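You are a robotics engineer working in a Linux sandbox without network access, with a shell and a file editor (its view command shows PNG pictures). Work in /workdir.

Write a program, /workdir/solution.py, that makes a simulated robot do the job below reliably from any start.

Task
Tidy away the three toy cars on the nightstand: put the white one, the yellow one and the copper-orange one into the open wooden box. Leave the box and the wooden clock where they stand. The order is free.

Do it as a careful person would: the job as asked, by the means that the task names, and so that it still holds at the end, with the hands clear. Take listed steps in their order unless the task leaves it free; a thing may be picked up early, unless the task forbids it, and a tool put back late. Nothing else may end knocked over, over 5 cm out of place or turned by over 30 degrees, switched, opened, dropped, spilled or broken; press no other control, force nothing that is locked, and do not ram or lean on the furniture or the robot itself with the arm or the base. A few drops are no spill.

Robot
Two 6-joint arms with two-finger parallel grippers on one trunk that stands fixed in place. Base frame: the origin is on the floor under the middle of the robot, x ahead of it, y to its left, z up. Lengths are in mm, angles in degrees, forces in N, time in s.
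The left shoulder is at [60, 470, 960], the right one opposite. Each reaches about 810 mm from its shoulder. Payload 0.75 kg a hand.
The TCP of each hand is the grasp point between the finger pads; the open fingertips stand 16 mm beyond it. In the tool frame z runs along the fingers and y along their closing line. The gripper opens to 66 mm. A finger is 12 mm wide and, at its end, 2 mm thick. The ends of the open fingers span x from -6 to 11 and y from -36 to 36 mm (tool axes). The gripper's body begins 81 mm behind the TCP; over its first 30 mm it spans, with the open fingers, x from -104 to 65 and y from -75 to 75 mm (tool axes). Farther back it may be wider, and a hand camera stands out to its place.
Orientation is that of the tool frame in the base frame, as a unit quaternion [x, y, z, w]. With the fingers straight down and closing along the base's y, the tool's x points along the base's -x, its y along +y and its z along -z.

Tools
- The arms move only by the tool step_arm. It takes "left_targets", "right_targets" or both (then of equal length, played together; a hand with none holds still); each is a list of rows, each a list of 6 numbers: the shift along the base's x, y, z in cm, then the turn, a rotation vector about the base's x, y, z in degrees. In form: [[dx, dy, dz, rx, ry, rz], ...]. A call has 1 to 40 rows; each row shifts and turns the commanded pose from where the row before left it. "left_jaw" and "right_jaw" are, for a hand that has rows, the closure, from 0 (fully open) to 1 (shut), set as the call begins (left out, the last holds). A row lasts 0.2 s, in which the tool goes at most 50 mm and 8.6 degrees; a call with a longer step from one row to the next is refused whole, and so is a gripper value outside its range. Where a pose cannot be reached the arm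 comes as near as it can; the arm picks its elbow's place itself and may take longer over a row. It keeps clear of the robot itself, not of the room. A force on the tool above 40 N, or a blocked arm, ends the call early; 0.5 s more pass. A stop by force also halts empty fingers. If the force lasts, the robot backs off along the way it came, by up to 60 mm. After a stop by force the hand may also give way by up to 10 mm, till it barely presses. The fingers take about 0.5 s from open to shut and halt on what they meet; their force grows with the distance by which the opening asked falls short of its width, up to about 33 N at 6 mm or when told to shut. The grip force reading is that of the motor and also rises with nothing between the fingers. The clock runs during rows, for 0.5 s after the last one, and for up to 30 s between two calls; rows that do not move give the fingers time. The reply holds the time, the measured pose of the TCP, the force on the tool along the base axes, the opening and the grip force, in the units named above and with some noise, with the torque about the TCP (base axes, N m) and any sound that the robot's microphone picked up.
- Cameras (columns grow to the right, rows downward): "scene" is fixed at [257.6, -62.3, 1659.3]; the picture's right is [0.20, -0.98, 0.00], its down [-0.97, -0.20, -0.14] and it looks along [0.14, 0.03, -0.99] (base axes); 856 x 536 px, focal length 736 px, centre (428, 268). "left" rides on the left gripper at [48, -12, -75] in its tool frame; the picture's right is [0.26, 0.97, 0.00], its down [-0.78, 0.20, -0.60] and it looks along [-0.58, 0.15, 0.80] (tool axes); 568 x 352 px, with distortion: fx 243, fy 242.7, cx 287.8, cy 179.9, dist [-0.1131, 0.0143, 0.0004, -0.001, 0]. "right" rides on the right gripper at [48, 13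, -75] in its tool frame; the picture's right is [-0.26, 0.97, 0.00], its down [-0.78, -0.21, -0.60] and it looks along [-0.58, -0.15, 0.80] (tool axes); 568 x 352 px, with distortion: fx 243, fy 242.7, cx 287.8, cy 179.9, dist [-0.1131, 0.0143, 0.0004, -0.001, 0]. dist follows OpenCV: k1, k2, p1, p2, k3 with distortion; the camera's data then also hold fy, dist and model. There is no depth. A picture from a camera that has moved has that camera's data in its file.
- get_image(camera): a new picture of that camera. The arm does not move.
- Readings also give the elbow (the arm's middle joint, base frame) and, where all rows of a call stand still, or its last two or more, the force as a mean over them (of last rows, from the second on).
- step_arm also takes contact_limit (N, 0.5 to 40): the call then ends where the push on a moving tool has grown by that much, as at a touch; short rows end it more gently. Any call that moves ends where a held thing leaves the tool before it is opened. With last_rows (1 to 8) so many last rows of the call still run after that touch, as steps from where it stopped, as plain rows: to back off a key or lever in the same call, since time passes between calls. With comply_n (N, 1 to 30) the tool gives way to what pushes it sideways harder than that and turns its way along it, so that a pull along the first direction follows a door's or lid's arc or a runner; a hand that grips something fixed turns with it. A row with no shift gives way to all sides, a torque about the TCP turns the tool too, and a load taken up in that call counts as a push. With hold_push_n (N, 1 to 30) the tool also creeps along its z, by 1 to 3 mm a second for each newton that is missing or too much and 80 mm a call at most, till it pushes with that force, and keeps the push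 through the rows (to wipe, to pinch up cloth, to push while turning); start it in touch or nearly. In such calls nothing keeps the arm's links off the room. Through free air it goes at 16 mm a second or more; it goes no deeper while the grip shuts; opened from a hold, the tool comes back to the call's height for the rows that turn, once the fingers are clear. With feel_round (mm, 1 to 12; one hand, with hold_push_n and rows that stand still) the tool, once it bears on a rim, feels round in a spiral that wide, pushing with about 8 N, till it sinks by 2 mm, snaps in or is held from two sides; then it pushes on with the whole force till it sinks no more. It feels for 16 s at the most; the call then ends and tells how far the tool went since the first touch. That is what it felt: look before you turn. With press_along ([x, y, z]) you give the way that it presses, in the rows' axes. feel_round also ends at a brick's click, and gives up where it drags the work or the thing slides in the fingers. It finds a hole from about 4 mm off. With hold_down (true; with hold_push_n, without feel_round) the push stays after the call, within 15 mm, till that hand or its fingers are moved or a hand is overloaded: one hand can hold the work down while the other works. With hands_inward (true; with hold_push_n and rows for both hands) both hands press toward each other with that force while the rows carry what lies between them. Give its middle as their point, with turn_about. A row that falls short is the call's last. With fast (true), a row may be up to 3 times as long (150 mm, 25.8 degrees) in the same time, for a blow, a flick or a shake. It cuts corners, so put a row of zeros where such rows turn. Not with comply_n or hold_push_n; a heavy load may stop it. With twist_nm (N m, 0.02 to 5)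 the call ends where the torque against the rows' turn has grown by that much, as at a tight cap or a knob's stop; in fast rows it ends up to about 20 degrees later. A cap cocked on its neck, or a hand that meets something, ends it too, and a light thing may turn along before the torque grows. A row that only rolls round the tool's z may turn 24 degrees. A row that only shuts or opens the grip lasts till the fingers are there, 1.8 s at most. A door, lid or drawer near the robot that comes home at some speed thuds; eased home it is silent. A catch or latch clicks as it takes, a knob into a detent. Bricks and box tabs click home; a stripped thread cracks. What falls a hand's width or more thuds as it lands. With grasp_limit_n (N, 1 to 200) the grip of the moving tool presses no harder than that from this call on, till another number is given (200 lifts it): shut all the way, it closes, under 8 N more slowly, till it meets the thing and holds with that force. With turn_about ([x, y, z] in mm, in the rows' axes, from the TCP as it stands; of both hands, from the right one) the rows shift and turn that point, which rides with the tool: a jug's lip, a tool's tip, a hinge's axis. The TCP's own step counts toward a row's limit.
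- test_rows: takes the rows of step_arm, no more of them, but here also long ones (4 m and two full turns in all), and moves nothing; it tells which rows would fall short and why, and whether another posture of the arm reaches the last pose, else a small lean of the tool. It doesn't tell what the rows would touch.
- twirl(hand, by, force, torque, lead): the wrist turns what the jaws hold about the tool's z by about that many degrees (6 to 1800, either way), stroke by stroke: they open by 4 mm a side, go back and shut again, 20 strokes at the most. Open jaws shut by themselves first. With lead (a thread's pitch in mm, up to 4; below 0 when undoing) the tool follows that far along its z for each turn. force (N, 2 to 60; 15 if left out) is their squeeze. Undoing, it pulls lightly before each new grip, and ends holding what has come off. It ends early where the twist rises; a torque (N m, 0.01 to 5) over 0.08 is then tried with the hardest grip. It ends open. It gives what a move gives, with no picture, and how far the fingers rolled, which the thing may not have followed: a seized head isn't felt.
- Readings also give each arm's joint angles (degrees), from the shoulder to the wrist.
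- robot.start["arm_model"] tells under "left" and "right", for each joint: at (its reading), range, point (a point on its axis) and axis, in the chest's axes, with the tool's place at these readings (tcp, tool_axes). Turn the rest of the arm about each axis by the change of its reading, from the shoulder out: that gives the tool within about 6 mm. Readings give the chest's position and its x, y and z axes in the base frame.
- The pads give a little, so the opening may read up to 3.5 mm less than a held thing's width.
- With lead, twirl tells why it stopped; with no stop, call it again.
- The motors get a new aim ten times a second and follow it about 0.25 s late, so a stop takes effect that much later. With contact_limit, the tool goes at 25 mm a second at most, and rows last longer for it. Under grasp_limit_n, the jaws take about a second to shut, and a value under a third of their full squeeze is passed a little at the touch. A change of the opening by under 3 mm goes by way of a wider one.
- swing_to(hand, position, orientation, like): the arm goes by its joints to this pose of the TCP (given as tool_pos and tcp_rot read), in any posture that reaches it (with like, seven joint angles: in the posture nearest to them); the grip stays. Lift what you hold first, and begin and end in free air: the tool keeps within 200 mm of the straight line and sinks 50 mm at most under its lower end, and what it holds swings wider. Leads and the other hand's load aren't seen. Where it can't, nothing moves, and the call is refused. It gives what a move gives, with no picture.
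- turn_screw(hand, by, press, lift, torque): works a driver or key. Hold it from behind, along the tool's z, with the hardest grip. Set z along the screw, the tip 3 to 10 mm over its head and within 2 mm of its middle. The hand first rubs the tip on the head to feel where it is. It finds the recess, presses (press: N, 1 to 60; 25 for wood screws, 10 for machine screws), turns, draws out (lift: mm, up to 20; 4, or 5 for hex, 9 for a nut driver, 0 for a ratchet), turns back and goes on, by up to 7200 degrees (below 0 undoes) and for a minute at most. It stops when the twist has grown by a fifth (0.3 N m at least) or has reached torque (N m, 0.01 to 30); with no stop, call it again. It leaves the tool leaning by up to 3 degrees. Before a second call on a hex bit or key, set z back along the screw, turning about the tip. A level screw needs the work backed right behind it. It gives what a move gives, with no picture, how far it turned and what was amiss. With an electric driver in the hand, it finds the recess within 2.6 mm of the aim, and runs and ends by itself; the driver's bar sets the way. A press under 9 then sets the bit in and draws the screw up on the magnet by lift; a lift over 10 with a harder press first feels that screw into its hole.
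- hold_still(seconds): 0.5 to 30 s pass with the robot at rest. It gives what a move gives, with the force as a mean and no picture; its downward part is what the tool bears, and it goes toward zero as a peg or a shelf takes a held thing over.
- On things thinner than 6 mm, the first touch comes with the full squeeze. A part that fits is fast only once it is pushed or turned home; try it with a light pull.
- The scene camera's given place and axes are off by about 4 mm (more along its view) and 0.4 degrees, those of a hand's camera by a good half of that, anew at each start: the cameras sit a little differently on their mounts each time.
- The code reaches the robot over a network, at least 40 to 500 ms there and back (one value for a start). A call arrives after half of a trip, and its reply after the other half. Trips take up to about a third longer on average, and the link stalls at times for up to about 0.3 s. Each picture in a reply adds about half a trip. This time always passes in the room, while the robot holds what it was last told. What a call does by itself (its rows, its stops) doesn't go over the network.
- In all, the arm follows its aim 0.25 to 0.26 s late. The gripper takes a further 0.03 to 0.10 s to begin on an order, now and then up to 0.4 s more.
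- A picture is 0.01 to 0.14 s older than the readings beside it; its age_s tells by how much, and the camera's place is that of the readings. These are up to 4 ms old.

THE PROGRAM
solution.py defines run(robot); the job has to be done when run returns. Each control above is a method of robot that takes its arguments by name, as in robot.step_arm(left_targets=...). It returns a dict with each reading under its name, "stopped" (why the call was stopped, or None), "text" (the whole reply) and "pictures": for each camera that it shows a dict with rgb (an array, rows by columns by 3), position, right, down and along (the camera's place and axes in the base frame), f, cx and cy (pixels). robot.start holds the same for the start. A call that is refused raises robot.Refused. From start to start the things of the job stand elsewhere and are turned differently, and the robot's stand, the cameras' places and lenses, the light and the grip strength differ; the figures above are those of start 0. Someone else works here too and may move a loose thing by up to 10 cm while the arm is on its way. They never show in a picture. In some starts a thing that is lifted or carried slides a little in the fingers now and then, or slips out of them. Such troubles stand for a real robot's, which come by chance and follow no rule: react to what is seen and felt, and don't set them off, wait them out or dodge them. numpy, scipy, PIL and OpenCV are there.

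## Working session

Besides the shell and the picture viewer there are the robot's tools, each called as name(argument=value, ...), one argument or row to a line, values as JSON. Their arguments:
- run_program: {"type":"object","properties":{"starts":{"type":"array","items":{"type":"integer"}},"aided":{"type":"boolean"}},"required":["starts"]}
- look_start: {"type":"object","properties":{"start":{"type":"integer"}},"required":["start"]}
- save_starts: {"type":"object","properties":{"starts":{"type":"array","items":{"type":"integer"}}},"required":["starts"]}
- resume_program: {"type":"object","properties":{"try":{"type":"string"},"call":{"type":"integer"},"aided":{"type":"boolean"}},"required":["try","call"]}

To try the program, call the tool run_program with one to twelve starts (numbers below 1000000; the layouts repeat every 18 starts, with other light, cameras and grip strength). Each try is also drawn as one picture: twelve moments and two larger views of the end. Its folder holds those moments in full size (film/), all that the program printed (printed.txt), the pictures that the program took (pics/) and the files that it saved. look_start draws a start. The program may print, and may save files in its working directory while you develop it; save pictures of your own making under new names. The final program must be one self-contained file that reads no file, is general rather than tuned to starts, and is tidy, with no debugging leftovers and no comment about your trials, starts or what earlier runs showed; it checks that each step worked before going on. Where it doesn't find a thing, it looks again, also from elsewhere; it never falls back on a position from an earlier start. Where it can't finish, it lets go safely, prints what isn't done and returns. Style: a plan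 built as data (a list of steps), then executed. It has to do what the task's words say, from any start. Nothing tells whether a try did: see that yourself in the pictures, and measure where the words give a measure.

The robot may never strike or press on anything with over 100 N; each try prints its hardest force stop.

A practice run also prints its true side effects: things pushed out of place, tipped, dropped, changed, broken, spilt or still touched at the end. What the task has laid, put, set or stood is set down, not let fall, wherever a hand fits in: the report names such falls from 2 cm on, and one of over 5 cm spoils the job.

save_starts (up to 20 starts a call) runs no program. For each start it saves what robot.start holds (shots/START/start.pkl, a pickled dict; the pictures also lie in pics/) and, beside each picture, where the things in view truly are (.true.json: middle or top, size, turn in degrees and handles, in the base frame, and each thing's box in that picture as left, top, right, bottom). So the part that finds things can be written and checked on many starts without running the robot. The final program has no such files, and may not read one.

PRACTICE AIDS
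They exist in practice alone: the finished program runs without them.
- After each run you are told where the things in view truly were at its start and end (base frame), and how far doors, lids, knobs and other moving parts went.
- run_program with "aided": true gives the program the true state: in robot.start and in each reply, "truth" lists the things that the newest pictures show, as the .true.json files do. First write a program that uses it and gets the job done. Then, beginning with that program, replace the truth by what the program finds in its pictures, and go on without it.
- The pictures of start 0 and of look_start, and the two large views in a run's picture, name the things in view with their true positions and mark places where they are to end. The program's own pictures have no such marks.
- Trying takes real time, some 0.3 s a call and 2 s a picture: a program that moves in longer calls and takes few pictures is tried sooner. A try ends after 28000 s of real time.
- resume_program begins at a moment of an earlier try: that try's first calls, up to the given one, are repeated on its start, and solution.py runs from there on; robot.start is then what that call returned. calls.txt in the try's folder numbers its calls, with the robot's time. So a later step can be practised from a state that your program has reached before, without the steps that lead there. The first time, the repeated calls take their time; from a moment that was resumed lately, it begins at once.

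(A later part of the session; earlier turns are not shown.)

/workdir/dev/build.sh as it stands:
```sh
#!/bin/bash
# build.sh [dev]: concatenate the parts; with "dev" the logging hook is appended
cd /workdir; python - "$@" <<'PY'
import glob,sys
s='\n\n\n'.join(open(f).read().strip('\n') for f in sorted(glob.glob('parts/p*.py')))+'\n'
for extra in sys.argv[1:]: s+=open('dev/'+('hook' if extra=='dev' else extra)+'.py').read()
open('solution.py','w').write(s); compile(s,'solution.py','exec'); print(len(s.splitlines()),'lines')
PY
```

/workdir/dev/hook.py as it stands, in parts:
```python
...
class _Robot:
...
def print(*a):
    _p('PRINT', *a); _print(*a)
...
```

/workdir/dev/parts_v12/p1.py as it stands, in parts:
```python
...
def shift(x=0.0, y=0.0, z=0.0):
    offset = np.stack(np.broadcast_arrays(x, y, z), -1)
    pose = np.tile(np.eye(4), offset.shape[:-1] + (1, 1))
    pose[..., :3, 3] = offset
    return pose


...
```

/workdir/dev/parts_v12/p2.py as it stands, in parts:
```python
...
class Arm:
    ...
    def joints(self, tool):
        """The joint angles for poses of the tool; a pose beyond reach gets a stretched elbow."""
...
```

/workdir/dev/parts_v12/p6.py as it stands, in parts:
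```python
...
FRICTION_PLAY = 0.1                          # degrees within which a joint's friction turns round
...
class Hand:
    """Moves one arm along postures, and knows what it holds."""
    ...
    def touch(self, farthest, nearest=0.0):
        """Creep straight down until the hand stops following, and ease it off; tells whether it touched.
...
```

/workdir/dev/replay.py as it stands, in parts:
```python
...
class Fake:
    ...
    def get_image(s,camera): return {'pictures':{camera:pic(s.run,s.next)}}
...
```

run_program(
  starts=[300,301,302,303,304,305,306,307,308,309,310,311],
)

```text
start 300: the program ran to its end; ended at 716 s after 355 calls; force stops 0; side effects: none; picture: runs/037_start300/film.png
truly, at the start (base frame, mm): toy car middle [390.0, 80.0, 703.0], turned -15.0 degrees; wooden box middle [455.0, -85.0, 724.0], turned 76.0 degrees; toy car middle [492.0, 51.0, 703.0], turned -154.0 degrees; toy car middle [464.0, -313.0, 703.0], turned 149.0 degrees; wooden clock middle [616.0, -324.0, 791.0], turned -90.0 degrees; rear wheel middle [482.0, -324.0, 697.0], turned to 0.0 degrees (shut 0.0, open 360.0); front wheel middle [446.0, -302.0, 697.0], turned to 0.0 degrees (shut 0.0, open 360.0); cage pendant middle [470.0, -130.0, 1248.0], turned -90.0 degrees; rear wheel middle [370.0, 86.0, 697.0], turned to 0.0 degrees (shut 0.0, open 360.0); front wheel middle [410.0, 74.0, 697.0], turned to 0.0 degrees (shut 0.0, open 360.0); front wheel middle [473.0, 42.0, 697.0], turned to -0.0 degrees (shut 0.0, open 360.0); rear wheel middle [511.0, 60.0, 697.0], turned to -0.0 degrees (shut 0.0, open 360.0)
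truly, at the end (base frame, mm): toy car middle [414.0, -59.0, 711.0], turned -11.0 degrees; wooden box middle [455.0, -85.0, 724.0], turned 76.0 degrees; toy car middle [502.0, -93.0, 711.0], turned -21.0 degrees; toy car middle [396.0, -106.0, 711.0], turned 178.0 degrees; wooden clock middle [616.0, -324.0, 791.0], turned -90.0 degrees
truly, parts that move: rear wheel turns from 0 (shut) to 360 (open) degrees: 0 at the start, 0 to 0 on the way, 0 at the end; front wheel turns from 0 (shut) to 360 (open) degrees: 0 at the start, 0 to 0 on the way, 0 at the end; rear wheel turns from 0 (shut) to 360 (open) degrees: 0 at the start, 0 to 0 on the way, 0 at the end; front wheel turns from 0 (shut) to 360 (open) degrees: 0 at the start, 0 to 0 on the way, 0 at the end; front wheel turns from 0 (shut) to 360 (open) degrees: -0 at the start, -0 to -0 on the way, -0 at the end; rear wheel turns from 0 (shut) to 360 (open) degrees: -0 at the start, -0 to -0 on the way, -0 at the end; top nightstand drawer slides from 0 (shut) to 250 (open) mm: -0 at the start, -0 to -0 on the way, -0 at the end; front wheel turns from 0 (shut) to 360 (open) degrees: -596 at the start, -596 to -596 on the way, -596 at the end
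Trouble: the yellow car is not where it should be
All three cars are set down in the box.

start 301: the program ran to its end; ended at 666 s after 297 calls; force stops 0; side effects: none; picture: runs/037_start301/film.png
truly, at the start (base frame, mm): toy car middle [327.0, 43.0, 703.0], turned 123.0 degrees; wooden box middle [460.0, -86.0, 724.0], turned -94.0 degrees; toy car middle [432.0, 40.0, 703.0], turned -51.0 degrees; toy car middle [479.0, -428.0, 703.0], turned -105.0 degrees; wooden clock middle [616.0, -335.0, 791.0], turned -90.0 degrees; cage pendant middle [470.0, -131.0, 1248.0], turned -90.0 degrees; rear wheel middle [339.0, 25.0, 697.0], turned to 0.0 degrees (shut 0.0, open 360.0); front wheel middle [315.0, 60.0, 697.0], turned to 0.0 degrees (shut 0.0, open 360.0); rear wheel middle [419.0, 56.0, 697.0], turned to -0.0 degrees (shut 0.0, open 360.0); front wheel middle [445.0, 24.0, 697.0], turned to -0.0 degrees (shut 0.0, open 360.0); rear wheel middle [484.0, -408.0, 697.0], turned to 0.0 degrees (shut 0.0, open 360.0); front wheel middle [474.0, -448.0, 697.0], turned to 0.0 degrees (shut 0.0, open 360.0)
truly, at the end (base frame, mm): toy car middle [520.0, -94.0, 711.0], turned -22.0 degrees; wooden box middle [460.0, -86.0, 724.0], turned -94.0 degrees; toy car middle [416.0, -101.0, 711.0], turned -95.0 degrees; toy car middle [459.0, -63.0, 711.0], turned -84.0 degrees; wooden clock middle [616.0, -335.0, 791.0], turned -90.0 degrees
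truly, parts that move: rear wheel turns from 0 (shut) to 360 (open) degrees: 0 at the start, 0 to 0 on the way, 0 at the end; front wheel turns from 0 (shut) to 360 (open) degrees: 0 at the start, 0 to 0 on the way, 0 at the end; rear wheel turns from 0 (shut) to 360 (open) degrees: -0 at the start, -0 to -0 on the way, -0 at the end; front wheel turns from 0 (shut) to 360 (open) degrees: -0 at the start, -0 to -0 on the way, -0 at the end; rear wheel turns from 0 (shut) to 360 (open) degrees: 0 at the start, 0 to 0 on the way, 0 at the end; front wheel turns from 0 (shut) to 360 (open) degrees: 0 at the start, 0 to 0 on the way, 0 at the end; top nightstand drawer slides from 0 (shut) to 250 (open) mm: -0 at the start, -0 to -0 on the way, -0 at the end; front wheel turns from 0 (shut) to 360 (open) degrees: -556.9 at the start, -556.9 to -556.9 on the way, -556.9 at the end
Trouble: the yellow car is not where it should be
All three cars are set down in the box.

start 302: the program ran to its end; ended at 499 s after 254 calls; force stops 0; side effects: none; picture: runs/037_start302/film.png
truly, at the start (base frame, mm): toy car middle [486.0, -4.0, 703.0], turned 90.0 degrees; wooden box middle [333.0, -225.0, 724.0], turned -171.0 degrees; toy car middle [514.0, -141.0, 703.0], turned -36.0 degrees; toy car middle [482.0, -426.0, 703.0], turned 10.0 degrees; front wheel middle [486.0, 17.0, 697.0], turned to 0.0 degrees (shut 0.0, open 360.0); rear wheel middle [486.0, -25.0, 697.0], turned to 0.0 degrees (shut 0.0, open 360.0); cage pendant middle [470.0, -130.0, 1248.0], turned -90.0 degrees; rear wheel middle [497.0, -129.0, 697.0], turned to -0.0 degrees (shut 0.0, open 360.0); rear wheel middle [461.0, -430.0, 697.0], turned to 0.0 degrees (shut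 0.0, open 360.0); wooden clock middle [616.0, -405.0, 791.0], turned -90.0 degrees; front wheel middle [503.0, -423.0, 697.0], turned to 0.0 degrees (shut 0.0, open 360.0); front wheel middle [531.0, -153.0, 697.0], turned to -0.0 degrees (shut 0.0, open 360.0)
truly, at the end (base frame, mm): toy car middle [331.0, -158.0, 711.0], turned -28.0 degrees; wooden box middle [333.0, -226.0, 724.0], turned -171.0 degrees; toy car middle [319.0, -213.0, 711.0], turned -169.0 degrees; toy car middle [350.0, -279.0, 711.0], turned 8.0 degrees; rear wheel middle [329.0, -282.0, 705.0], turned to 14.7 degrees (shut 0.0, open 360.0); front wheel middle [371.0, -277.0, 705.0], turned to -11.2 degrees (shut 0.0, open 360.0); wooden clock middle [616.0, -405.0, 791.0], turned -90.0 degrees; front wheel middle [299.0, -217.0, 705.0], turned to 35.0 degrees (shut 0.0, open 360.0); rear wheel middle [340.0, -209.0, 705.0], turned to -24.5 degrees (shut 0.0, open 360.0); front wheel middle [350.0, -168.0, 705.0], turned to 32.0 degrees (shut 0.0, open 360.0); rear wheel middle [313.0, -148.0, 705.0], turned to -38.6 degrees (shut 0.0, open 360.0)
truly, parts that move: front wheel turns from 0 (shut) to 360 (open) degrees: 0 at the start, 0 to 0 on the way, 0 at the end; rear wheel turns from 0 (shut) to 360 (open) degrees: 0 at the start, 0 to 0 on the way, 0 at the end; rear wheel turns from 0 (shut) to 360 (open) degrees: -0 at the start, -0 to -0 on the way, -0 at the end; rear wheel turns from 0 (shut) to 360 (open) degrees: 0 at the start, 0 to 0 on the way, 0 at the end; front wheel turns from 0 (shut) to 360 (open) degrees: 0 at the start, 0 to 0 on the way, 0 at the end; front wheel turns from 0 (shut) to 360 (open) degrees: -0 at the start, -0 to -0 on the way, -0 at the end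; rear wheel turns from 0 (shut) to 360 (open) degrees: 0 at the start, 0 to 13.5 on the way, 13.5 at the end; front wheel turns from 0 (shut) to 360 (open) degrees: 0 at the start, -20 to 0 on the way, -12.5 at the end
All three cars are set down in the box.

start 303: the simulator could not run this start; take another

start 304: the program ran to its end; ended at 489 s after 263 calls; force stops 0; side effects: none; picture: runs/037_start304/film.png
truly, at the start (base frame, mm): toy car middle [361.0, 68.0, 703.0], turned -122.0 degrees; wooden box middle [424.0, -164.0, 724.0], turned 5.0 degrees; toy car middle [498.0, 45.0, 703.0], turned 6.0 degrees; toy car middle [455.0, -346.0, 703.0], turned -41.0 degrees; wooden clock middle [575.0, -372.0, 791.0], turned -90.0 degrees; rear wheel middle [439.0, -332.0, 697.0], turned to 0.0 degrees (shut 0.0, open 360.0); front wheel middle [471.0, -360.0, 697.0], turned to 0.0 degrees (shut 0.0, open 360.0); cage pendant middle [470.0, -130.0, 1248.0], turned -90.0 degrees; rear wheel middle [372.0, 86.0, 697.0], turned to 0.0 degrees (shut 0.0, open 360.0); front wheel middle [350.0, 50.0, 697.0], turned to 0.0 degrees (shut 0.0, open 360.0); rear wheel middle [477.0, 43.0, 697.0], turned to -0.0 degrees (shut 0.0, open 360.0); front wheel middle [519.0, 47.0, 697.0], turned to -0.0 degrees (shut 0.0, open 360.0)
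truly, at the end (base frame, mm): toy car middle [428.0, -169.0, 711.0], turned 166.0 degrees; wooden box middle [424.0, -164.0, 724.0], turned 5.0 degrees; toy car middle [431.0, -116.0, 711.0], turned -10.0 degrees; toy car middle [426.0, -223.0, 711.0], turned 19.0 degrees; wooden clock middle [575.0, -372.0, 791.0], turned -90.0 degrees; rear wheel middle [406.0, -230.0, 705.0], turned to 14.6 degrees (shut 0.0, open 360.0); front wheel middle [446.0, -216.0, 705.0], turned to 9.6 degrees (shut 0.0, open 360.0); front wheel middle [407.0, -164.0, 705.0], turned to 688.9 degrees (shut 0.0, open 360.0); rear wheel middle [448.0, -174.0, 705.0], turned to 656.8 degrees (shut 0.0, open 360.0); cage pendant middle [470.0, -130.0, 1248.0], turned -90.0 degrees
truly, parts that move: rear wheel turns from 0 (shut) to 360 (open) degrees: 0 at the start, 0 to 5.5 on the way, 5.5 at the end; front wheel turns from 0 (shut) to 360 (open) degrees: 0 at the start, 0 to 0 on the way, 0 at the end; rear wheel turns from 0 (shut) to 360 (open) degrees: 0 at the start, 0 to 0 on the way, 0 at the end; front wheel turns from 0 (shut) to 360 (open) degrees: 0 at the start, 0 to 0 on the way, 0 at the end; rear wheel turns from 0 (shut) to 360 (open) degrees: -0 at the start, -0 to -0 on the way, -0 at the end; front wheel turns from 0 (shut) to 360 (open) degrees: -0 at the start, -0 to -0 on the way, -0 at the end; top nightstand drawer slides from 0 (shut) to 250 (open) mm: -0 at the start, -0 to -0 on the way, -0 at the end; middle nightstand drawer slides from 0 (shut) to 250 (open) mm: 0 at the start, 0 to 0 on the way, 0 at the end
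Trouble: the white car is not where it should be
All three cars are set down in the box.

start 305: the program ran to its end; ended at 590 s after 308 calls; force stops 1, the hardest at 40 N; side effects: none; picture: runs/037_start305/film.png
truly, at the start (base frame, mm): toy car middle [339.0, 64.0, 703.0], turned 25.0 degrees; wooden box middle [374.0, -148.0, 724.0], turned -76.0 degrees; toy car middle [430.0, 44.0, 703.0], turned 63.0 degrees; toy car middle [445.0, -299.0, 703.0], turned 47.0 degrees; front wheel middle [358.0, 73.0, 697.0], turned to 0.0 degrees (shut 0.0, open 360.0); rear wheel middle [320.0, 55.0, 697.0], turned to 0.0 degrees (shut 0.0, open 360.0); front wheel middle [440.0, 63.0, 697.0], turned to -0.0 degrees (shut 0.0, open 360.0); rear wheel middle [420.0, 25.0, 697.0], turned to -0.0 degrees (shut 0.0, open 360.0); cage pendant middle [470.0, -130.0, 1248.0], turned -90.0 degrees; rear wheel middle [431.0, -314.0, 697.0], turned to 0.0 degrees (shut 0.0, open 360.0); front wheel middle [459.0, -284.0, 697.0], turned to 0.0 degrees (shut 0.0, open 360.0); wooden clock middle [561.0, -372.0, 791.0], turned -90.0 degrees
truly, at the end (base frame, mm): toy car middle [376.0, -166.0, 711.0], turned -47.0 degrees; wooden box middle [372.0, -143.0, 724.0], turned -75.0 degrees; toy car middle [405.0, -108.0, 711.0], turned 73.0 degrees; toy car middle [324.0, -168.0, 711.0], turned -78.0 degrees; wooden clock middle [561.0, -372.0, 791.0], turned -90.0 degrees; front wheel middle [328.0, -188.0, 705.0], turned to -873.3 degrees (shut 0.0, open 360.0); front wheel middle [390.0, -181.0, 705.0], turned to 286.5 degrees (shut 0.0, open 360.0); rear wheel middle [319.0, -147.0, 705.0], turned to -869.8 degrees (shut 0.0, open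 360.0); rear wheel middle [361.0, -150.0, 705.0], turned to 130.1 degrees (shut 0.0, open 360.0); rear wheel middle [399.0, -129.0, 705.0], turned to 212.6 degrees (shut 0.0, open 360.0); cage pendant middle [470.0, -130.0, 1248.0], turned -90.0 degrees
truly, parts that move: front wheel turns from 0 (shut) to 360 (open) degrees: 0 at the start, 0 to 0 on the way, 0 at the end; rear wheel turns from 0 (shut) to 360 (open) degrees: 0 at the start, 0 to 0 on the way, 0 at the end; front wheel turns from 0 (shut) to 360 (open) degrees: -0 at the start, -0 to -0 on the way, -0 at the end; rear wheel turns from 0 (shut) to 360 (open) degrees: -0 at the start, -0 to -0 on the way, -0 at the end; rear wheel turns from 0 (shut) to 360 (open) degrees: 0 at the start, 0 to 0 on the way, 0 at the end; front wheel turns from 0 (shut) to 360 (open) degrees: 0 at the start, 0 to 0 on the way, 0 at the end; top nightstand drawer slides from 0 (shut) to 250 (open) mm: -0 at the start, -0 to -0 on the way, -0 at the end; front wheel turns from 0 (shut) to 360 (open) degrees: -146.2 at the start, -146.2 to -146.2 on the way, -146.2 at the end
Trouble: the yellow car is not where it should be
Trouble: the copper car slipped out of the fingers
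Trouble: the right arm was stopped: stopped in row 1 (right hand): the force on the tool passed its limit at 40 N (the readings are from after the stop); the commanded pose is now the measured one
All three cars are set down in the box.

start 306: the program ran to its end; ended at 540 s after 254 calls; force stops 2, the hardest at 40 N; side effects: none; picture: runs/037_start306/film.png
truly, at the start (base frame, mm): toy car middle [396.0, 11.0, 703.0], turned -129.0 degrees; wooden box middle [441.0, -136.0, 724.0], turned 80.0 degrees; toy car middle [485.0, 61.0, 703.0], turned 144.0 degrees; toy car middle [486.0, -292.0, 703.0], turned -104.0 degrees; rear wheel middle [409.0, 27.0, 697.0], turned to 0.0 degrees (shut 0.0, open 360.0); front wheel middle [383.0, -5.0, 697.0], turned to 0.0 degrees (shut 0.0, open 360.0); front wheel middle [468.0, 73.0, 697.0], turned to -0.0 degrees (shut 0.0, open 360.0); cage pendant middle [520.0, -130.0, 1248.0], turned -90.0 degrees; rear wheel middle [502.0, 49.0, 697.0], turned to -0.0 degrees (shut 0.0, open 360.0); rear wheel middle [491.0, -272.0, 697.0], turned to 0.0 degrees (shut 0.0, open 360.0); front wheel middle [481.0, -312.0, 697.0], turned to 0.0 degrees (shut 0.0, open 360.0)
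truly, at the end (base frame, mm): toy car middle [395.0, -125.0, 711.0], turned -58.0 degrees; wooden box middle [441.0, -136.0, 724.0], turned 80.0 degrees; toy car middle [507.0, -130.0, 711.0], turned -177.0 degrees; toy car middle [440.0, -137.0, 711.0], turned -83.0 degrees; wooden clock middle [603.0, -372.0, 791.0], turned -90.0 degrees
truly, parts that move: rear wheel turns from 0 (shut) to 360 (open) degrees: 0 at the start, 0 to 0 on the way, 0 at the end; front wheel turns from 0 (shut) to 360 (open) degrees: 0 at the start, 0 to 0 on the way, 0 at the end; front wheel turns from 0 (shut) to 360 (open) degrees: -0 at the start, -0 to -0 on the way, -0 at the end; rear wheel turns from 0 (shut) to 360 (open) degrees: -0 at the start, -0 to -0 on the way, -0 at the end; rear wheel turns from 0 (shut) to 360 (open) degrees: 0 at the start, 0 to 0 on the way, 0 at the end; front wheel turns from 0 (shut) to 360 (open) degrees: 0 at the start, 0 to 0 on the way, 0 at the end; rear wheel turns from 0 (shut) to 360 (open) degrees: 0 at the start, -10.5 to 0 on the way, -10.5 at the end; front wheel turns from 0 (shut) to 360 (open) degrees: 0 at the start, -16.9 to 0 on the way, -16.9 at the end
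Trouble: the yellow car is not where it should be
Trouble: the copper car slipped out of the fingers
Trouble: the right arm was stopped: stopped in row 1 (right hand): the force on the tool passed its limit at 40 N (the readings are from after the stop); the commanded pose is now the measured one
Trouble: the right arm was stopped: stopped in row 1 (right hand): the force on the tool passed its limit at 40 N (the readings are from after the stop); the commanded pose is now the measured one
All three cars are set down in the box.

start 307: the program ran to its end; ended at 498 s after 244 calls; force stops 0; side effects: none; picture: runs/037_start307/film.png
truly, at the start (base frame, mm): toy car middle [353.0, -10.0, 703.0], turned -10.0 degrees; wooden box middle [370.0, -206.0, 724.0], turned 19.0 degrees; toy car middle [444.0, 5.0, 703.0], turned -77.0 degrees; toy car middle [337.0, -470.0, 703.0], turned 93.0 degrees; cage pendant middle [470.0, -180.0, 1248.0], turned -90.0 degrees; front wheel middle [336.0, -449.0, 697.0], turned to 0.0 degrees (shut 0.0, open 360.0); rear wheel middle [332.0, -6.0, 697.0], turned to 0.0 degrees (shut 0.0, open 360.0); rear wheel middle [338.0, -491.0, 697.0], turned to 0.0 degrees (shut 0.0, open 360.0); front wheel middle [374.0, -14.0, 697.0], turned to 0.0 degrees (shut 0.0, open 360.0); wooden clock middle [616.0, -393.0, 791.0], turned -90.0 degrees; rear wheel middle [439.0, 25.0, 697.0], turned to -0.0 degrees (shut 0.0, open 360.0); front wheel middle [449.0, -16.0, 697.0], turned to -0.0 degrees (shut 0.0, open 360.0)
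truly, at the end (base frame, mm): toy car middle [384.0, -246.0, 711.0], turned 23.0 degrees; wooden box middle [370.0, -206.0, 724.0], turned 19.0 degrees; toy car middle [370.0, -203.0, 711.0], turned 15.0 degrees; toy car middle [368.0, -154.0, 711.0], turned 2.0 degrees; rear wheel middle [365.0, -254.0, 705.0], turned to 19.1 degrees (shut 0.0, open 360.0); wooden clock middle [616.0, -393.0, 791.0], turned -90.0 degrees; front wheel middle [404.0, -238.0, 705.0], turned to 61.4 degrees (shut 0.0, open 360.0); rear wheel middle [350.0, -209.0, 705.0], turned to 6.4 degrees (shut 0.0, open 360.0); moose cushion middle [340.0, 557.0, 562.0]
truly, parts that move: front wheel turns from 0 (shut) to 360 (open) degrees: 0 at the start, 0 to 0 on the way, 0 at the end; rear wheel turns from 0 (shut) to 360 (open) degrees: 0 at the start, 0 to 0 on the way, 0 at the end; rear wheel turns from 0 (shut) to 360 (open) degrees: 0 at the start, 0 to 0 on the way, 0 at the end; front wheel turns from 0 (shut) to 360 (open) degrees: 0 at the start, 0 to 0 on the way, 0 at the end; rear wheel turns from 0 (shut) to 360 (open) degrees: -0 at the start, -0 to -0 on the way, -0 at the end; front wheel turns from 0 (shut) to 360 (open) degrees: -0 at the start, -0 to -0 on the way, -0 at the end; front wheel turns from 0 (shut) to 360 (open) degrees: 0 at the start, 0 to 61.4 on the way, 61.4 at the end; rear wheel turns from 0 (shut) to 360 (open) degrees: 0 at the start, -21.8 to 19.1 on the way, 6.4 at the end
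All three cars are set down in the box.

start 308: the program ran to its end; ended at 366 s after 196 calls; force stops 0; side effects: none; picture: runs/037_start308/film.png
truly, at the start (base frame, mm): toy car middle [353.0, 71.0, 703.0], turned -166.0 degrees; wooden box middle [403.0, -182.0, 724.0], turned -73.0 degrees; toy car middle [411.0, 5.0, 703.0], turned 24.0 degrees; toy car middle [356.0, -424.0, 703.0], turned -27.0 degrees; wooden clock middle [554.0, -372.0, 791.0], turned -90.0 degrees; front wheel middle [333.0, 66.0, 697.0], turned to 0.0 degrees (shut 0.0, open 360.0); rear wheel middle [373.0, 76.0, 697.0], turned to 0.0 degrees (shut 0.0, open 360.0); rear wheel middle [392.0, -4.0, 697.0], turned to -0.0 degrees (shut 0.0, open 360.0); rear wheel middle [337.0, -415.0, 697.0], turned to 0.0 degrees (shut 0.0, open 360.0); cage pendant middle [470.0, -130.0, 1248.0], turned -90.0 degrees; front wheel middle [375.0, -433.0, 697.0], turned to 0.0 degrees (shut 0.0, open 360.0); front wheel middle [430.0, 14.0, 697.0], turned to -0.0 degrees (shut 0.0, open 360.0)
truly, at the end (base frame, mm): toy car middle [415.0, -180.0, 711.0], turned -74.0 degrees; wooden box middle [403.0, -182.0, 724.0], turned -73.0 degrees; toy car middle [460.0, -156.0, 711.0], turned 104.0 degrees; toy car middle [362.0, -193.0, 711.0], turned 107.0 degrees; wooden clock middle [554.0, -372.0, 791.0], turned -90.0 degrees; rear wheel middle [369.0, -213.0, 705.0], turned to 5.3 degrees (shut 0.0, open 360.0); front wheel middle [421.0, -200.0, 705.0], turned to 4.5 degrees (shut 0.0, open 360.0); front wheel middle [356.0, -173.0, 705.0], turned to 4.8 degrees (shut 0.0, open 360.0); rear wheel middle [409.0, -160.0, 705.0], turned to -6.2 degrees (shut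 0.0, open 360.0); rear wheel middle [465.0, -176.0, 705.0], turned to 7.0 degrees (shut 0.0, open 360.0); cage pendant middle [470.0, -130.0, 1248.0], turned -90.0 degrees; front wheel middle [455.0, -135.0, 705.0], turned to 7.8 degrees (shut 0.0, open 360.0)
truly, parts that move: front wheel turns from 0 (shut) to 360 (open) degrees: 0 at the start, 0 to 0 on the way, 0 at the end; rear wheel turns from 0 (shut) to 360 (open) degrees: 0 at the start, 0 to 0 on the way, 0 at the end; rear wheel turns from 0 (shut) to 360 (open) degrees: -0 at the start, -0 to -0 on the way, -0 at the end; rear wheel turns from 0 (shut) to 360 (open) degrees: 0 at the start, 0 to 0 on the way, 0 at the end; front wheel turns from 0 (shut) to 360 (open) degrees: 0 at the start, 0 to 0 on the way, 0 at the end; front wheel turns from 0 (shut) to 360 (open) degrees: -0 at the start, -0 to -0 on the way, -0 at the end; top nightstand drawer slides from 0 (shut) to 250 (open) mm: -0 at the start, -0 to -0 on the way, -0 at the end; middle nightstand drawer slides from 0 (shut) to 250 (open) mm: 0 at the start, 0 to 0 on the way, 0 at the end
Trouble: the yellow car is not where it should be
All three cars are set down in the box.

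start 309: the program ran to its end; ended at 395 s after 201 calls; force stops 0; side effects: none; picture: runs/037_start309/film.png
truly, at the start (base frame, mm): toy car middle [420.0, -7.0, 703.0], turned 172.0 degrees; wooden box middle [388.0, -157.0, 724.0], turned -102.0 degrees; toy car middle [430.0, 48.0, 703.0], turned 12.0 degrees; toy car middle [472.0, -368.0, 703.0], turned 113.0 degrees; wooden clock middle [570.0, -372.0, 791.0], turned -90.0 degrees; front wheel middle [464.0, -349.0, 697.0], turned to 0.0 degrees (shut 0.0, open 360.0); rear wheel middle [480.0, -387.0, 697.0], turned to 0.0 degrees (shut 0.0, open 360.0); cage pendant middle [470.0, -130.0, 1248.0], turned -90.0 degrees; rear wheel middle [409.0, 43.0, 697.0], turned to -0.0 degrees (shut 0.0, open 360.0); front wheel middle [399.0, -4.0, 697.0], turned to 0.0 degrees (shut 0.0, open 360.0); front wheel middle [451.0, 52.0, 697.0], turned to -0.0 degrees (shut 0.0, open 360.0); rear wheel middle [441.0, -10.0, 697.0], turned to 0.0 degrees (shut 0.0, open 360.0); top nightstand drawer middle [417.0, -179.0, 523.0], slid to -0.0 (shut 0.0, open 250.0)
truly, at the end (base frame, mm): toy car middle [348.0, -142.0, 711.0], turned 74.0 degrees; wooden box middle [388.0, -157.0, 724.0], turned -102.0 degrees; toy car middle [389.0, -148.0, 711.0], turned 78.0 degrees; toy car middle [440.0, -169.0, 711.0], turned -99.0 degrees; wooden clock middle [570.0, -372.0, 791.0], turned -90.0 degrees; rear wheel middle [342.0, -162.0, 705.0], turned to -164.4 degrees (shut 0.0, open 360.0); rear wheel middle [384.0, -168.0, 705.0], turned to 36.6 degrees (shut 0.0, open 360.0); front wheel middle [437.0, -190.0, 705.0], turned to -133.8 degrees (shut 0.0, open 360.0); front wheel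 middle [354.0, -122.0, 705.0], turned to 257.1 degrees (shut 0.0, open 360.0); rear wheel middle [444.0, -149.0, 705.0], turned to -74.6 degrees (shut 0.0, open 360.0); front wheel middle [393.0, -127.0, 705.0], turned to 53.7 degrees (shut 0.0, open 360.0); cage pendant middle [470.0, -130.0, 1248.0], turned -90.0 degrees
truly, parts that move: front wheel turns from 0 (shut) to 360 (open) degrees: 0 at the start, 0 to 0 on the way, 0 at the end; rear wheel turns from 0 (shut) to 360 (open) degrees: 0 at the start, 0 to 0 on the way, 0 at the end; rear wheel turns from 0 (shut) to 360 (open) degrees: -0 at the start, -0 to -0 on the way, -0 at the end; front wheel turns from 0 (shut) to 360 (open) degrees: 0 at the start, 0 to 0 on the way, 0 at the end; front wheel turns from 0 (shut) to 360 (open) degrees: -0 at the start, -0 to -0 on the way, -0 at the end; rear wheel turns from 0 (shut) to 360 (open) degrees: 0 at the start, 0 to 0 on the way, 0 at the end; top nightstand drawer slides from 0 (shut) to 250 (open) mm: -0 at the start, -0 to -0 on the way, -0 at the end; front wheel turns from 0 (shut) to 360 (open) degrees: 0 at the start, -133.8 to 0 on the way, -133.8 at the end
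Trouble: the white car slipped out of the fingers
Trouble: the right arm was stopped: stopped in row 1 (right hand): the held thing left the tool; the commanded pose is now the measured one
Trouble: the white car slipped out of the fingers
All three cars are set down in the box.

start 310: the program ran to its end; ended at 507 s after 229 calls; force stops 0; side effects: none; picture: runs/037_start310/film.png
truly, at the start (base frame, mm): toy car middle [314.0, -33.0, 703.0], turned 154.0 degrees; wooden box middle [497.0, -205.0, 724.0], turned 81.0 degrees; toy car middle [492.0, 70.0, 703.0], turned -175.0 degrees; toy car middle [361.0, -384.0, 703.0], turned -79.0 degrees; cage pendant middle [470.0, -130.0, 1248.0], turned -90.0 degrees; wooden clock middle [616.0, -401.0, 791.0], turned -90.0 degrees; front wheel middle [365.0, -405.0, 697.0], turned to 0.0 degrees (shut 0.0, open 360.0); rear wheel middle [357.0, -363.0, 697.0], turned to 0.0 degrees (shut 0.0, open 360.0); front wheel middle [295.0, -24.0, 697.0], turned to 0.0 degrees (shut 0.0, open 360.0); rear wheel middle [333.0, -42.0, 697.0], turned to 0.0 degrees (shut 0.0, open 360.0); front wheel middle [471.0, 68.0, 697.0], turned to -0.0 degrees (shut 0.0, open 360.0); rear wheel middle [513.0, 72.0, 697.0], turned to -0.0 degrees (shut 0.0, open 360.0)
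truly, at the end (base frame, mm): toy car middle [504.0, -198.0, 711.0], turned -96.0 degrees; wooden box middle [497.0, -205.0, 724.0], turned 81.0 degrees; toy car middle [558.0, -208.0, 711.0], turned -110.0 degrees; toy car middle [452.0, -195.0, 711.0], turned -95.0 degrees; wooden clock middle [616.0, -401.0, 791.0], turned -90.0 degrees; front wheel middle [450.0, -216.0, 705.0], turned to -158.6 degrees (shut 0.0, open 360.0); front wheel middle [502.0, -219.0, 705.0], turned to -8.8 degrees (shut 0.0, open 360.0)
truly, parts that move: front wheel turns from 0 (shut) to 360 (open) degrees: 0 at the start, 0 to 0 on the way, 0 at the end; rear wheel turns from 0 (shut) to 360 (open) degrees: 0 at the start, 0 to 0 on the way, 0 at the end; front wheel turns from 0 (shut) to 360 (open) degrees: 0 at the start, 0 to 0 on the way, 0 at the end; rear wheel turns from 0 (shut) to 360 (open) degrees: 0 at the start, 0 to 0 on the way, 0 at the end; front wheel turns from 0 (shut) to 360 (open) degrees: -0 at the start, -0 to -0 on the way, -0 at the end; rear wheel turns from 0 (shut) to 360 (open) degrees: -0 at the start, -0 to -0 on the way, -0 at the end; front wheel turns from 0 (shut) to 360 (open) degrees: 0 at the start, -158.9 to 0 on the way, -158.6 at the end; rear wheel turns from 0 (shut) to 360 (open) degrees: 0 at the start, -196.1 to 0 on the way, -196.1 at the end
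Trouble: the yellow car is not where it should be
All three cars are set down in the box.

start 311: the program ran to its end; ended at 436 s after 223 calls; force stops 0; side effects: none; picture: runs/037_start311/film.png
truly, at the start (base frame, mm): toy car middle [300.0, 39.0, 703.0], turned -136.0 degrees; wooden box middle [414.0, -141.0, 724.0], turned 95.0 degrees; toy car middle [466.0, 46.0, 703.0], turned -56.0 degrees; toy car middle [437.0, -394.0, 703.0], turned 36.0 degrees; wooden clock middle [616.0, -327.0, 791.0], turned -90.0 degrees; front wheel middle [454.0, -382.0, 697.0], turned to 0.0 degrees (shut 0.0, open 360.0); rear wheel middle [420.0, -406.0, 697.0], turned to 0.0 degrees (shut 0.0, open 360.0); cage pendant middle [470.0, -130.0, 1248.0], turned -90.0 degrees; front wheel middle [285.0, 24.0, 697.0], turned to 0.0 degrees (shut 0.0, open 360.0); rear wheel middle [315.0, 54.0, 697.0], turned to 0.0 degrees (shut 0.0, open 360.0); front wheel middle [478.0, 29.0, 697.0], turned to -0.0 degrees (shut 0.0, open 360.0); top nightstand drawer middle [417.0, -179.0, 523.0], slid to -0.0 (shut 0.0, open 250.0)
truly, at the end (base frame, mm): toy car middle [478.0, -162.0, 711.0], turned -178.0 degrees; wooden box middle [414.0, -141.0, 724.0], turned 95.0 degrees; toy car middle [424.0, -136.0, 711.0], turned 75.0 degrees; toy car middle [374.0, -152.0, 711.0], turned 100.0 degrees; wooden clock middle [616.0, -327.0, 791.0], turned -90.0 degrees; rear wheel middle [377.0, -172.0, 705.0], turned to 819.8 degrees (shut 0.0, open 360.0); rear wheel middle [419.0, -157.0, 705.0], turned to -59.8 degrees (shut 0.0, open 360.0); front wheel middle [457.0, -163.0, 705.0], turned to 0.6 degrees (shut 0.0, open 360.0); front wheel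 middle [370.0, -131.0, 705.0], turned to 880.0 degrees (shut 0.0, open 360.0); rear wheel middle [499.0, -162.0, 705.0], turned to -49.3 degrees (shut 0.0, open 360.0); cage pendant middle [470.0, -130.0, 1248.0], turned -90.0 degrees
truly, parts that move: front wheel turns from 0 (shut) to 360 (open) degrees: 0 at the start, 0 to 0 on the way, 0 at the end; rear wheel turns from 0 (shut) to 360 (open) degrees: 0 at the start, 0 to 0 on the way, 0 at the end; front wheel turns from 0 (shut) to 360 (open) degrees: 0 at the start, 0 to 0 on the way, 0 at the end; rear wheel turns from 0 (shut) to 360 (open) degrees: 0 at the start, 0 to 0 on the way, 0 at the end; front wheel turns from 0 (shut) to 360 (open) degrees: -0 at the start, -0 to -0 on the way, -0 at the end; top nightstand drawer slides from 0 (shut) to 250 (open) mm: -0 at the start, -0 to -0 on the way, -0 at the end; rear wheel turns from 0 (shut) to 360 (open) degrees: 0 at the start, 0 to 0 on the way, 0 at the end; rear wheel turns from 0 (shut) to 360 (open) degrees: 339.9 at the start, 339.9 to 339.9 on the way, 339.9 at the end
Trouble: the yellow car is not where it should be
All three cars are set down in the box.
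```

```bash
cd /workdir; cp solution.py dev/solution_v12_final.py; ls runs/037_start305; head -c 1200 runs/037_start305/calls.txt; echo; grep -n -i "stop" runs/037_start30[56]/calls.txt | cut -c1-400
```

```text
calls.txt
film
film.png
pics
printed.txt
solution.py
1 0.1 s get_image
2 7.6 s step_arm
3 10.0 s step_arm
4 13.4 s step_arm
5 16.2 s step_arm
6 16.2 s get_image
7 20.8 s get_image
8 37.1 s step_arm
9 39.7 s step_arm
10 42.0 s step_arm
11 42.1 s get_image
12 42.8 s get_image
13 46.8 s step_arm
14 48.0 s step_arm
15 50.7 s step_arm
16 52.7 s step_arm
17 52.7 s get_image
18 69.9 s step_arm
19 73.6 s step_arm
20 76.8 s step_arm
21 76.8 s get_image
22 77.5 s get_image
23 80.0 s step_arm
24 80.1 s get_image
25 82.1 s step_arm
26 83.0 s step_arm
27 83.7 s step_arm
28 84.5 s step_arm
29 85.3 s step_arm
30 86.1 s step_arm
31 86.8 s step_arm
32 87.6 s step_arm
33 88.4 s step_arm
34 90.0 s step_arm
35 91.5 s step_arm
36 95.1 s step_arm
37 98.2 s step_arm
38 98.3 s get_image
39 102.9 s step_arm
40 106.0 s step_arm
41 108.2 s step_arm
42 109.0 s step_arm
43 109.8 s step_arm
44 110.6 s step_arm
45 111.3 s step_arm
46 112.1 s step_arm
47 113.0 s step_arm
48 113.8 s step_arm
49 114.5 s step_arm
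50 115.4 s step_arm
51 116.2 s step_arm
52 117.8 s step_arm
53 119.3 s step_arm
54 122.2 s step_arm
55 122.2 s get_image
56 125.5 s step_arm
57 127.7 s step_arm
58 127.8 s get_image
59 144.1 s step_arm
60 147.0 s step_arm
61 149.8 s step_arm
62 149.8 s get_im
```

```bash
cd /workdir; for s in 305 306; do echo == $s; grep -B26 -A8 hold_still runs/037_start$s/calls.txt | awk '{printf "%s:%s:%s ", $1,$2,substr($4,1,4)}'; echo; ls runs/037_start$s/pics/*.png | xargs -n1 basename | tr '\n' ' '; echo; ls runs/037_start$s/film | tr '\n' ' '; done; cat runs/037_start305/pics/$(ls runs/037_start305/pics | grep right.json | tail -1) | head -c 600
```

```text
== 305
215:422.4:step 216:423.1:step 217:423.9:step 218:424.7:step 219:425.5:step 220:426.2:step 221:427.0:step 222:427.8:step 223:428.6:step 224:429.4:step 225:430.1:step 226:430.9:step 227:432.5:step 228:433.9:step 229:437.1:step 230:439.8:step 231:439.9:get_ 232:446.9:step 233:449.3:step 234:449.4:get_ 235:455.6:step 236:459.8:step 237:461.0:step 238:462.1:step 239:463.3:step 240:464.6:step 241:465.9:hold 242:469.9:step 243:473.8:step 244:476.6:step 245:479.4:step 246:479.5:get_ 247:482.3:step 248:483.1:step 249:483.9:step 
000_left.png 000_right.png 000_scene.png 001_scene.png 008_scene.png 009_scene.png 014_scene.png 015_right.png 021_scene.png 027_scene.png 028_right.png 030_right.png 047_right.png 068_right.png 071_scene.png 076_scene.png 077_left.png 079_left.png 105_left.png 108_scene.png 117_scene.png 118_right.png 120_right.png 143_scene.png 149_scene.png 150_right.png 152_right.png 169_right.png 188_right.png 193_scene.png 197_scene.png 198_left.png 201_left.png 226_left.png 230_scene.png 235_scene.png 236_right.png 238_right.png 259_right.png 262_right.png 275_right.png 294_scene.png 301_scene.png 302_right.png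 304_right.png 319_right.png 334_right.png 339_scene.png 
00_0s.png 01_16s.png 02_70s.png 03_88s.png 04_128s.png 05_167s.png 06_230s.png 07_282s.png 08_372s.png 09_437s.png 10_563s.png 11_590s.png == 306
153:320.4:step 154:321.4:step 155:322.3:step 156:324.1:step 157:325.6:step 158:327.4:step 159:329.5:step 160:333.4:step 161:336.7:step 162:340.1:step 163:340.3:get_ 164:353.4:step 165:357.2:step 166:360.4:step 167:363.6:step 168:363.8:get_ 169:364.7:get_ 170:367.2:step 171:367.5:get_ 172:370.1:step 173:371.0:step 174:372.0:step 175:372.9:step 176:374.1:step 177:375.0:step 178:376.4:step 179:378.0:hold 180:379.5:step 181:381.6:step 182:385.2:step 183:388.4:step 184:391.5:step 185:391.8:get_ 186:404.3:step 187:408.3:step 188:411.6:step 189:415.0:step 190:418.4:step 191:418.6:get_ 192:419.5:get_ 193:421.7:step 194:422.0:get_ 195:424.8:step 196:425.8:step 197:426.7:step 198:427.7:step 199:428.6:step 200:429.6:step 201:430.8:step 202:432.3:hold 203:433.9:step 204:436.4:step 205:440.5:step 206:443.9:step 207:447.2:step 208:447.5:get_ 209:460.3:step 210:464.1:step 
000_left.png 000_right.png 000_scene.png 001_scene.png 008_scene.png 009_scene.png 015_scene.png 016_right.png 023_scene.png 029_scene.png 030_right.png 032_right.png 048_right.png 068_right.png 072_scene.png 079_scene.png 080_right.png 082_right.png 101_right.png 117_right.png 122_scene.png 127_scene.png 128_left.png 130_left.png 159_left.png 163_scene.png 169_scene.png 170_right.png 172_right.png 192_scene.png 198_scene.png 199_right.png 201_right.png 216_scene.png 223_scene.png 224_right.png 226_right.png 241_scene.png 246_scene.png 247_right.png 249_right.png 268_right.png 286_right.png 289_scene.png 
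00_0s.png 01_38s.png 02_74s.png 03_90s.png 04_132s.png 05_178s.png 06_239s.png 07_306s.png 08_392s.png 09_444s.png 10_500s.png 11_540s.png {"position": [375.9, -192.2, 885.3], "right": [-0.8154, -0.5509, -0.1778], "down": [-0.5752, 0.7358, 0.3575], "along": [-0.0662, 0.3938, -0.9168], "f": 243.0, "cx": 287.8, "cy": 179.9, "fy": 242.7, "dist": [-0.1131, 0.0143, 0.0004, -0.001, 0], "model": "radial", "age_s": 0.048}
```

```bash
cd /workdir/dev; cat > probe.py <<'E'

def run(robot):
    R=_Robot(robot); np.set_printoptions(suppress=True, linewidth=200)
    h=Hand(R,'right'); s=robot.start
    print({k:s[k] for k in s if k.startswith('right_')})
    print([(t['name'],t['centre'],t.get('yaw')) for t in s.get('truth',[]) if 'wheel' not in t['name']])
    h.drag=np.clip((h.arm.joints(shift(0,0,-10)@h.tool)-h.joints)/FRICTION_PLAY,-1,1)
    try: print(h.touch(24,nearest=11))
    except Hitch as e: print(e)
    for n,k,r in _LOG[1:]:
        if n!='get_image': print(n,r['right_tool_pos'],r['right_force'],r['stopped'])
    r=R.get_image(camera='right')
    print([(t['name'],t['centre'],t.get('yaw')) for t in r.get('truth',[]) if 'wheel' not in t['name']])
E
./build.sh dev probe
```

```text
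2059 lines
```

resume_program(
  try="037_start306",
  call=172,
  aided=true,
)

```text
start 306: the program ran to its end; ended at 381 s after 13 calls; force stops 0; side effects: none; picture: runs/038_start306/film.png
truly, at the start (base frame, mm): toy car middle [396.0, 11.0, 703.0], turned -129.0 degrees; wooden box middle [441.0, -136.0, 724.0], turned 80.0 degrees; toy car middle [485.0, 61.0, 703.0], turned 144.0 degrees; toy car middle [486.0, -292.0, 703.0], turned -104.0 degrees; rear wheel middle [409.0, 27.0, 697.0], turned to 0.0 degrees (shut 0.0, open 360.0); front wheel middle [383.0, -5.0, 697.0], turned to 0.0 degrees (shut 0.0, open 360.0); front wheel middle [468.0, 73.0, 697.0], turned to -0.0 degrees (shut 0.0, open 360.0); cage pendant middle [520.0, -130.0, 1248.0], turned -90.0 degrees; rear wheel middle [502.0, 49.0, 697.0], turned to -0.0 degrees (shut 0.0, open 360.0); rear wheel middle [491.0, -272.0, 697.0], turned to 0.0 degrees (shut 0.0, open 360.0); front wheel middle [481.0, -312.0, 697.0], turned to 0.0 degrees (shut 0.0, open 360.0)
truly, at the end (base frame, mm): toy car middle [395.0, -125.0, 711.0], turned -58.0 degrees; wooden box middle [441.0, -136.0, 724.0], turned 80.0 degrees; toy car middle [416.0, 18.0, 703.0], turned 161.0 degrees; toy car middle [440.0, -137.0, 711.0], turned -83.0 degrees; rear wheel middle [435.0, 11.0, 697.0], turned to -80.4 degrees (shut 0.0, open 360.0); front wheel middle [396.0, 25.0, 697.0], turned to 118.9 degrees (shut 0.0, open 360.0); rear wheel middle [384.0, -107.0, 705.0], turned to -5.4 degrees (shut 0.0, open 360.0); rear wheel middle [437.0, -116.0, 705.0], turned to -10.5 degrees (shut 0.0, open 360.0); front wheel middle [406.0, -143.0, 705.0], turned to 0.4 degrees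 (shut 0.0, open 360.0); front wheel middle [442.0, -157.0, 705.0], turned to -16.9 degrees (shut 0.0, open 360.0); top nightstand drawer middle [467.0, -179.0, 523.0], slid to -0.0 (shut 0.0, open 250.0); middle nightstand drawer middle [467.0, -179.0, 337.0], slid to 0.0 (shut 0.0, open 250.0); wooden clock middle [603.0, -372.0, 791.0], turned -90.0 degrees
truly, parts that move: rear wheel turns from 0 (shut) to 360 (open) degrees: 0 at the start, 0 to 0 on the way, 0 at the end; front wheel turns from 0 (shut) to 360 (open) degrees: 0 at the start, 0 to 0 on the way, 0 at the end; front wheel turns from 0 (shut) to 360 (open) degrees: -0 at the start, -0 to -0 on the way, -0 at the end; rear wheel turns from 0 (shut) to 360 (open) degrees: -0 at the start, -0 to -0 on the way, -0 at the end; rear wheel turns from 0 (shut) to 360 (open) degrees: 0 at the start, 0 to 0 on the way, 0 at the end; front wheel turns from 0 (shut) to 360 (open) degrees: 0 at the start, 0 to 0 on the way, 0 at the end; rear wheel turns from 0 (shut) to 360 (open) degrees: 0 at the start, -10.5 to 0 on the way, -10.5 at the end; front wheel turns from 0 (shut) to 360 (open) degrees: 0 at the start, -16.9 to 0 on the way, -16.9 at the end
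{'right_tool_pos': [415.1, 16.2, 718.5], 'right_tcp_rot': [0.139, 0.974, 0.017, 0.179], 'right_force': [-14.8, -24.9, 6.9], 'right_wrist_torque': [0.28, -0.18, 0.12], 'right_finger_gap': 49.9, 'right_grip_force': 0.1, 'right_joint angles': [59.8, 64.4, 0.0, 51.3, -22.1, 56.5, 87.0], 'right_elbow': [211.4, -214.5, 1035.6]}
[('toy car', [395.0, -125.0, 711.0], -58.0), ('wooden box', [441.0, -136.0, 724.0], 80.0), ('toy car', [416.0, 18.0, 703.0], 161.0), ('toy car', [440.0, -137.0, 711.0], -83.0), ('top nightstand drawer', [467.0, -179.0, 523.0], None), ('middle nightstand drawer', [467.0, -179.0, 337.0], None), ('wooden clock', [603.0, -372.0, 791.0], -90.0)]
True
step_arm [415.2, 16.6, 717.6] [-7.7, -11.6, 5.8] None
step_arm [415.1, 15.8, 713.4] [-11.9, -19.4, 8.4] None
step_arm [414.9, 15.3, 710.5] [-14.0, -21.0, 7.7] None
step_arm [415.1, 15.7, 710.5] [-14.4, -22.3, 11.6] None
step_arm [415.4, 16.6, 710.6] [-19.2, -30.3, 16.0] None
step_arm [415.2, 16.3, 710.6] [3.5, 6.0, -6.5] None
step_arm [414.7, 15.4, 710.7] [-6.3, -8.8, -3.0] None
step_arm [414.6, 15.0, 711.2] [-6.5, -9.4, -3.8] None
[('toy car', [395.0, -125.0, 711.0], -58.0), ('wooden box', [441.0, -136.0, 724.0], 80.0), ('toy car', [416.0, 18.0, 703.0], 161.0), ('toy car', [440.0, -137.0, 711.0], -83.0), ('top nightstand drawer', [467.0, -179.0, 523.0], None), ('middle nightstand drawer', [467.0, -179.0, 337.0], None), ('wooden clock', [603.0, -372.0, 791.0], -90.0)]
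```

resume_program(
  try="037_start305",
  call=236,
  aided=true,
)

```text
start 305: the program ran to its end; ended at 475 s after 23 calls; force stops 0; side effects: car white is still touched; picture: runs/039_start305/film.png
truly, at the start (base frame, mm): toy car middle [339.0, 64.0, 703.0], turned 25.0 degrees; wooden box middle [374.0, -148.0, 724.0], turned -76.0 degrees; toy car middle [430.0, 44.0, 703.0], turned 63.0 degrees; toy car middle [445.0, -299.0, 703.0], turned 47.0 degrees; front wheel middle [358.0, 73.0, 697.0], turned to 0.0 degrees (shut 0.0, open 360.0); rear wheel middle [320.0, 55.0, 697.0], turned to 0.0 degrees (shut 0.0, open 360.0); front wheel middle [440.0, 63.0, 697.0], turned to -0.0 degrees (shut 0.0, open 360.0); rear wheel middle [420.0, 25.0, 697.0], turned to -0.0 degrees (shut 0.0, open 360.0); cage pendant middle [470.0, -130.0, 1248.0], turned -90.0 degrees; rear wheel middle [431.0, -314.0, 697.0], turned to 0.0 degrees (shut 0.0, open 360.0); front wheel middle [459.0, -284.0, 697.0], turned to 0.0 degrees (shut 0.0, open 360.0); wooden clock middle [561.0, -372.0, 791.0], turned -90.0 degrees
truly, at the end (base frame, mm): toy car middle [427.0, -141.0, 718.0], turned -99.0 degrees; wooden box middle [375.0, -147.0, 724.0], turned -76.0 degrees; toy car middle [406.0, -114.0, 716.0], turned 75.0 degrees; toy car middle [326.0, -171.0, 711.0], turned -78.0 degrees; front wheel middle [424.0, -160.0, 707.0], turned to 232.7 degrees (shut 0.0, open 360.0); rear wheel middle [431.0, -119.0, 717.0], turned to 79.1 degrees (shut 0.0, open 360.0); rear wheel middle [396.0, -133.0, 714.0], turned to 214.9 degrees (shut 0.0, open 360.0); front wheel middle [407.0, -92.0, 714.0], turned to 234.1 degrees (shut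 0.0, open 360.0); rear wheel middle [322.0, -150.0, 705.0], turned to -869.0 degrees (shut 0.0, open 360.0); front wheel middle [331.0, -191.0, 705.0], turned to -868.5 degrees (shut 0.0, open 360.0); top nightstand drawer middle [417.0, -179.0, 523.0], slid to -0.0 (shut 0.0, open 250.0); wooden clock middle [561.0, -372.0, 791.0], turned -90.0 degrees; middle nightstand drawer middle [417.0, -179.0, 337.0], slid to 0.0 (shut 0.0, open 250.0)
truly, parts that move: front wheel turns from 0 (shut) to 360 (open) degrees: 0 at the start, 0 to 0 on the way, 0 at the end; rear wheel turns from 0 (shut) to 360 (open) degrees: 0 at the start, 0 to 0 on the way, 0 at the end; front wheel turns from 0 (shut) to 360 (open) degrees: -0 at the start, -0 to -0 on the way, -0 at the end; rear wheel turns from 0 (shut) to 360 (open) degrees: -0 at the start, -0 to -0 on the way, -0 at the end; rear wheel turns from 0 (shut) to 360 (open) degrees: 0 at the start, 0 to 0 on the way, 0 at the end; front wheel turns from 0 (shut) to 360 (open) degrees: 0 at the start, 0 to 0 on the way, 0 at the end; top nightstand drawer slides from 0 (shut) to 250 (open) mm: -0 at the start, -0 to -0 on the way, -0 at the end; front wheel turns from 0 (shut) to 360 (open) degrees: -146.2 at the start, -146.2 to -146.2 on the way, -146.2 at the end
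{'right_tool_pos': [419.0, -133.5, 736.8], 'right_tcp_rot': [0.719, 0.677, 0.159, -0.013], 'right_force': [-11.5, -11.6, 14.3], 'right_wrist_torque': [0.17, -0.19, 0.01], 'right_finger_gap': 26.7, 'right_grip_force': 27.4, 'right_joint angles': [42.5, 39.1, 0.0, 100.6, 4.4, 22.1, 132.1], 'right_elbow': [234.3, -309.8, 1154.6]}
[('toy car', [426.0, -138.0, 727.0], -97.0), ('wooden box', [375.0, -147.0, 724.0], -76.0), ('toy car', [410.0, -114.0, 717.0], 80.0), ('toy car', [326.0, -169.0, 711.0], -78.0), ('top nightstand drawer', [417.0, -179.0, 523.0], None), ('wooden clock', [561.0, -372.0, 791.0], -90.0), ('middle nightstand drawer', [417.0, -179.0, 337.0], None)]
True
step_arm [421.6, -135.1, 735.1] [-5.3, -9.7, 15.9] None
step_arm [424.3, -135.3, 733.5] [-5.2, -9.7, 15.9] None
step_arm [425.3, -135.4, 732.7] [-4.9, -10.4, 17.9] None
step_arm [422.9, -135.5, 726.2] [-0.4, -4.7, 14.3] None
step_arm [423.1, -135.3, 725.8] [-4.3, -8.5, 18.6] None
step_arm [423.7, -135.1, 725.5] [-9.1, -13.0, 23.0] None
step_arm [424.2, -135.7, 725.5] [1.9, 1.0, 0.3] None
step_arm [424.0, -135.7, 725.5] [4.4, 2.4, -1.3] None
step_arm [423.6, -135.9, 725.5] [7.2, 2.5, -2.2] None
step_arm [422.8, -136.2, 725.3] [4.4, 2.3, -4.1] None
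step_arm [422.3, -136.1, 725.4] [11.8, 9.3, -3.5] None
step_arm [422.0, -135.9, 725.6] [3.0, 1.3, -4.2] None
step_arm [421.6, -135.9, 725.6] [11.0, 9.8, -5.5] None
step_arm [421.4, -135.8, 725.6] [7.2, 6.1, -6.4] None
step_arm [421.3, -135.8, 725.7] [9.7, 7.7, -9.3] None
step_arm [421.1, -135.9, 725.7] [8.3, 7.2, -10.2] None
step_arm [420.1, -136.4, 725.9] [5.7, 4.8, -11.3] None
step_arm [420.2, -136.6, 726.6] [5.3, 3.4, -11.3] None
[('toy car', [427.0, -141.0, 718.0], -99.0), ('wooden box', [375.0, -147.0, 724.0], -76.0), ('toy car', [406.0, -114.0, 716.0], 75.0), ('toy car', [326.0, -171.0, 711.0], -78.0), ('top nightstand drawer', [417.0, -179.0, 523.0], None), ('wooden clock', [561.0, -372.0, 791.0], -90.0), ('middle nightstand drawer', [417.0, -179.0, 337.0], None)]
```

```bash
cd /workdir/dev; ./build.sh; md5sum ../solution.py
```

```text
1943 lines
b6542a59892cf9ddbffc21a4df8d4aac  ../solution.py
```

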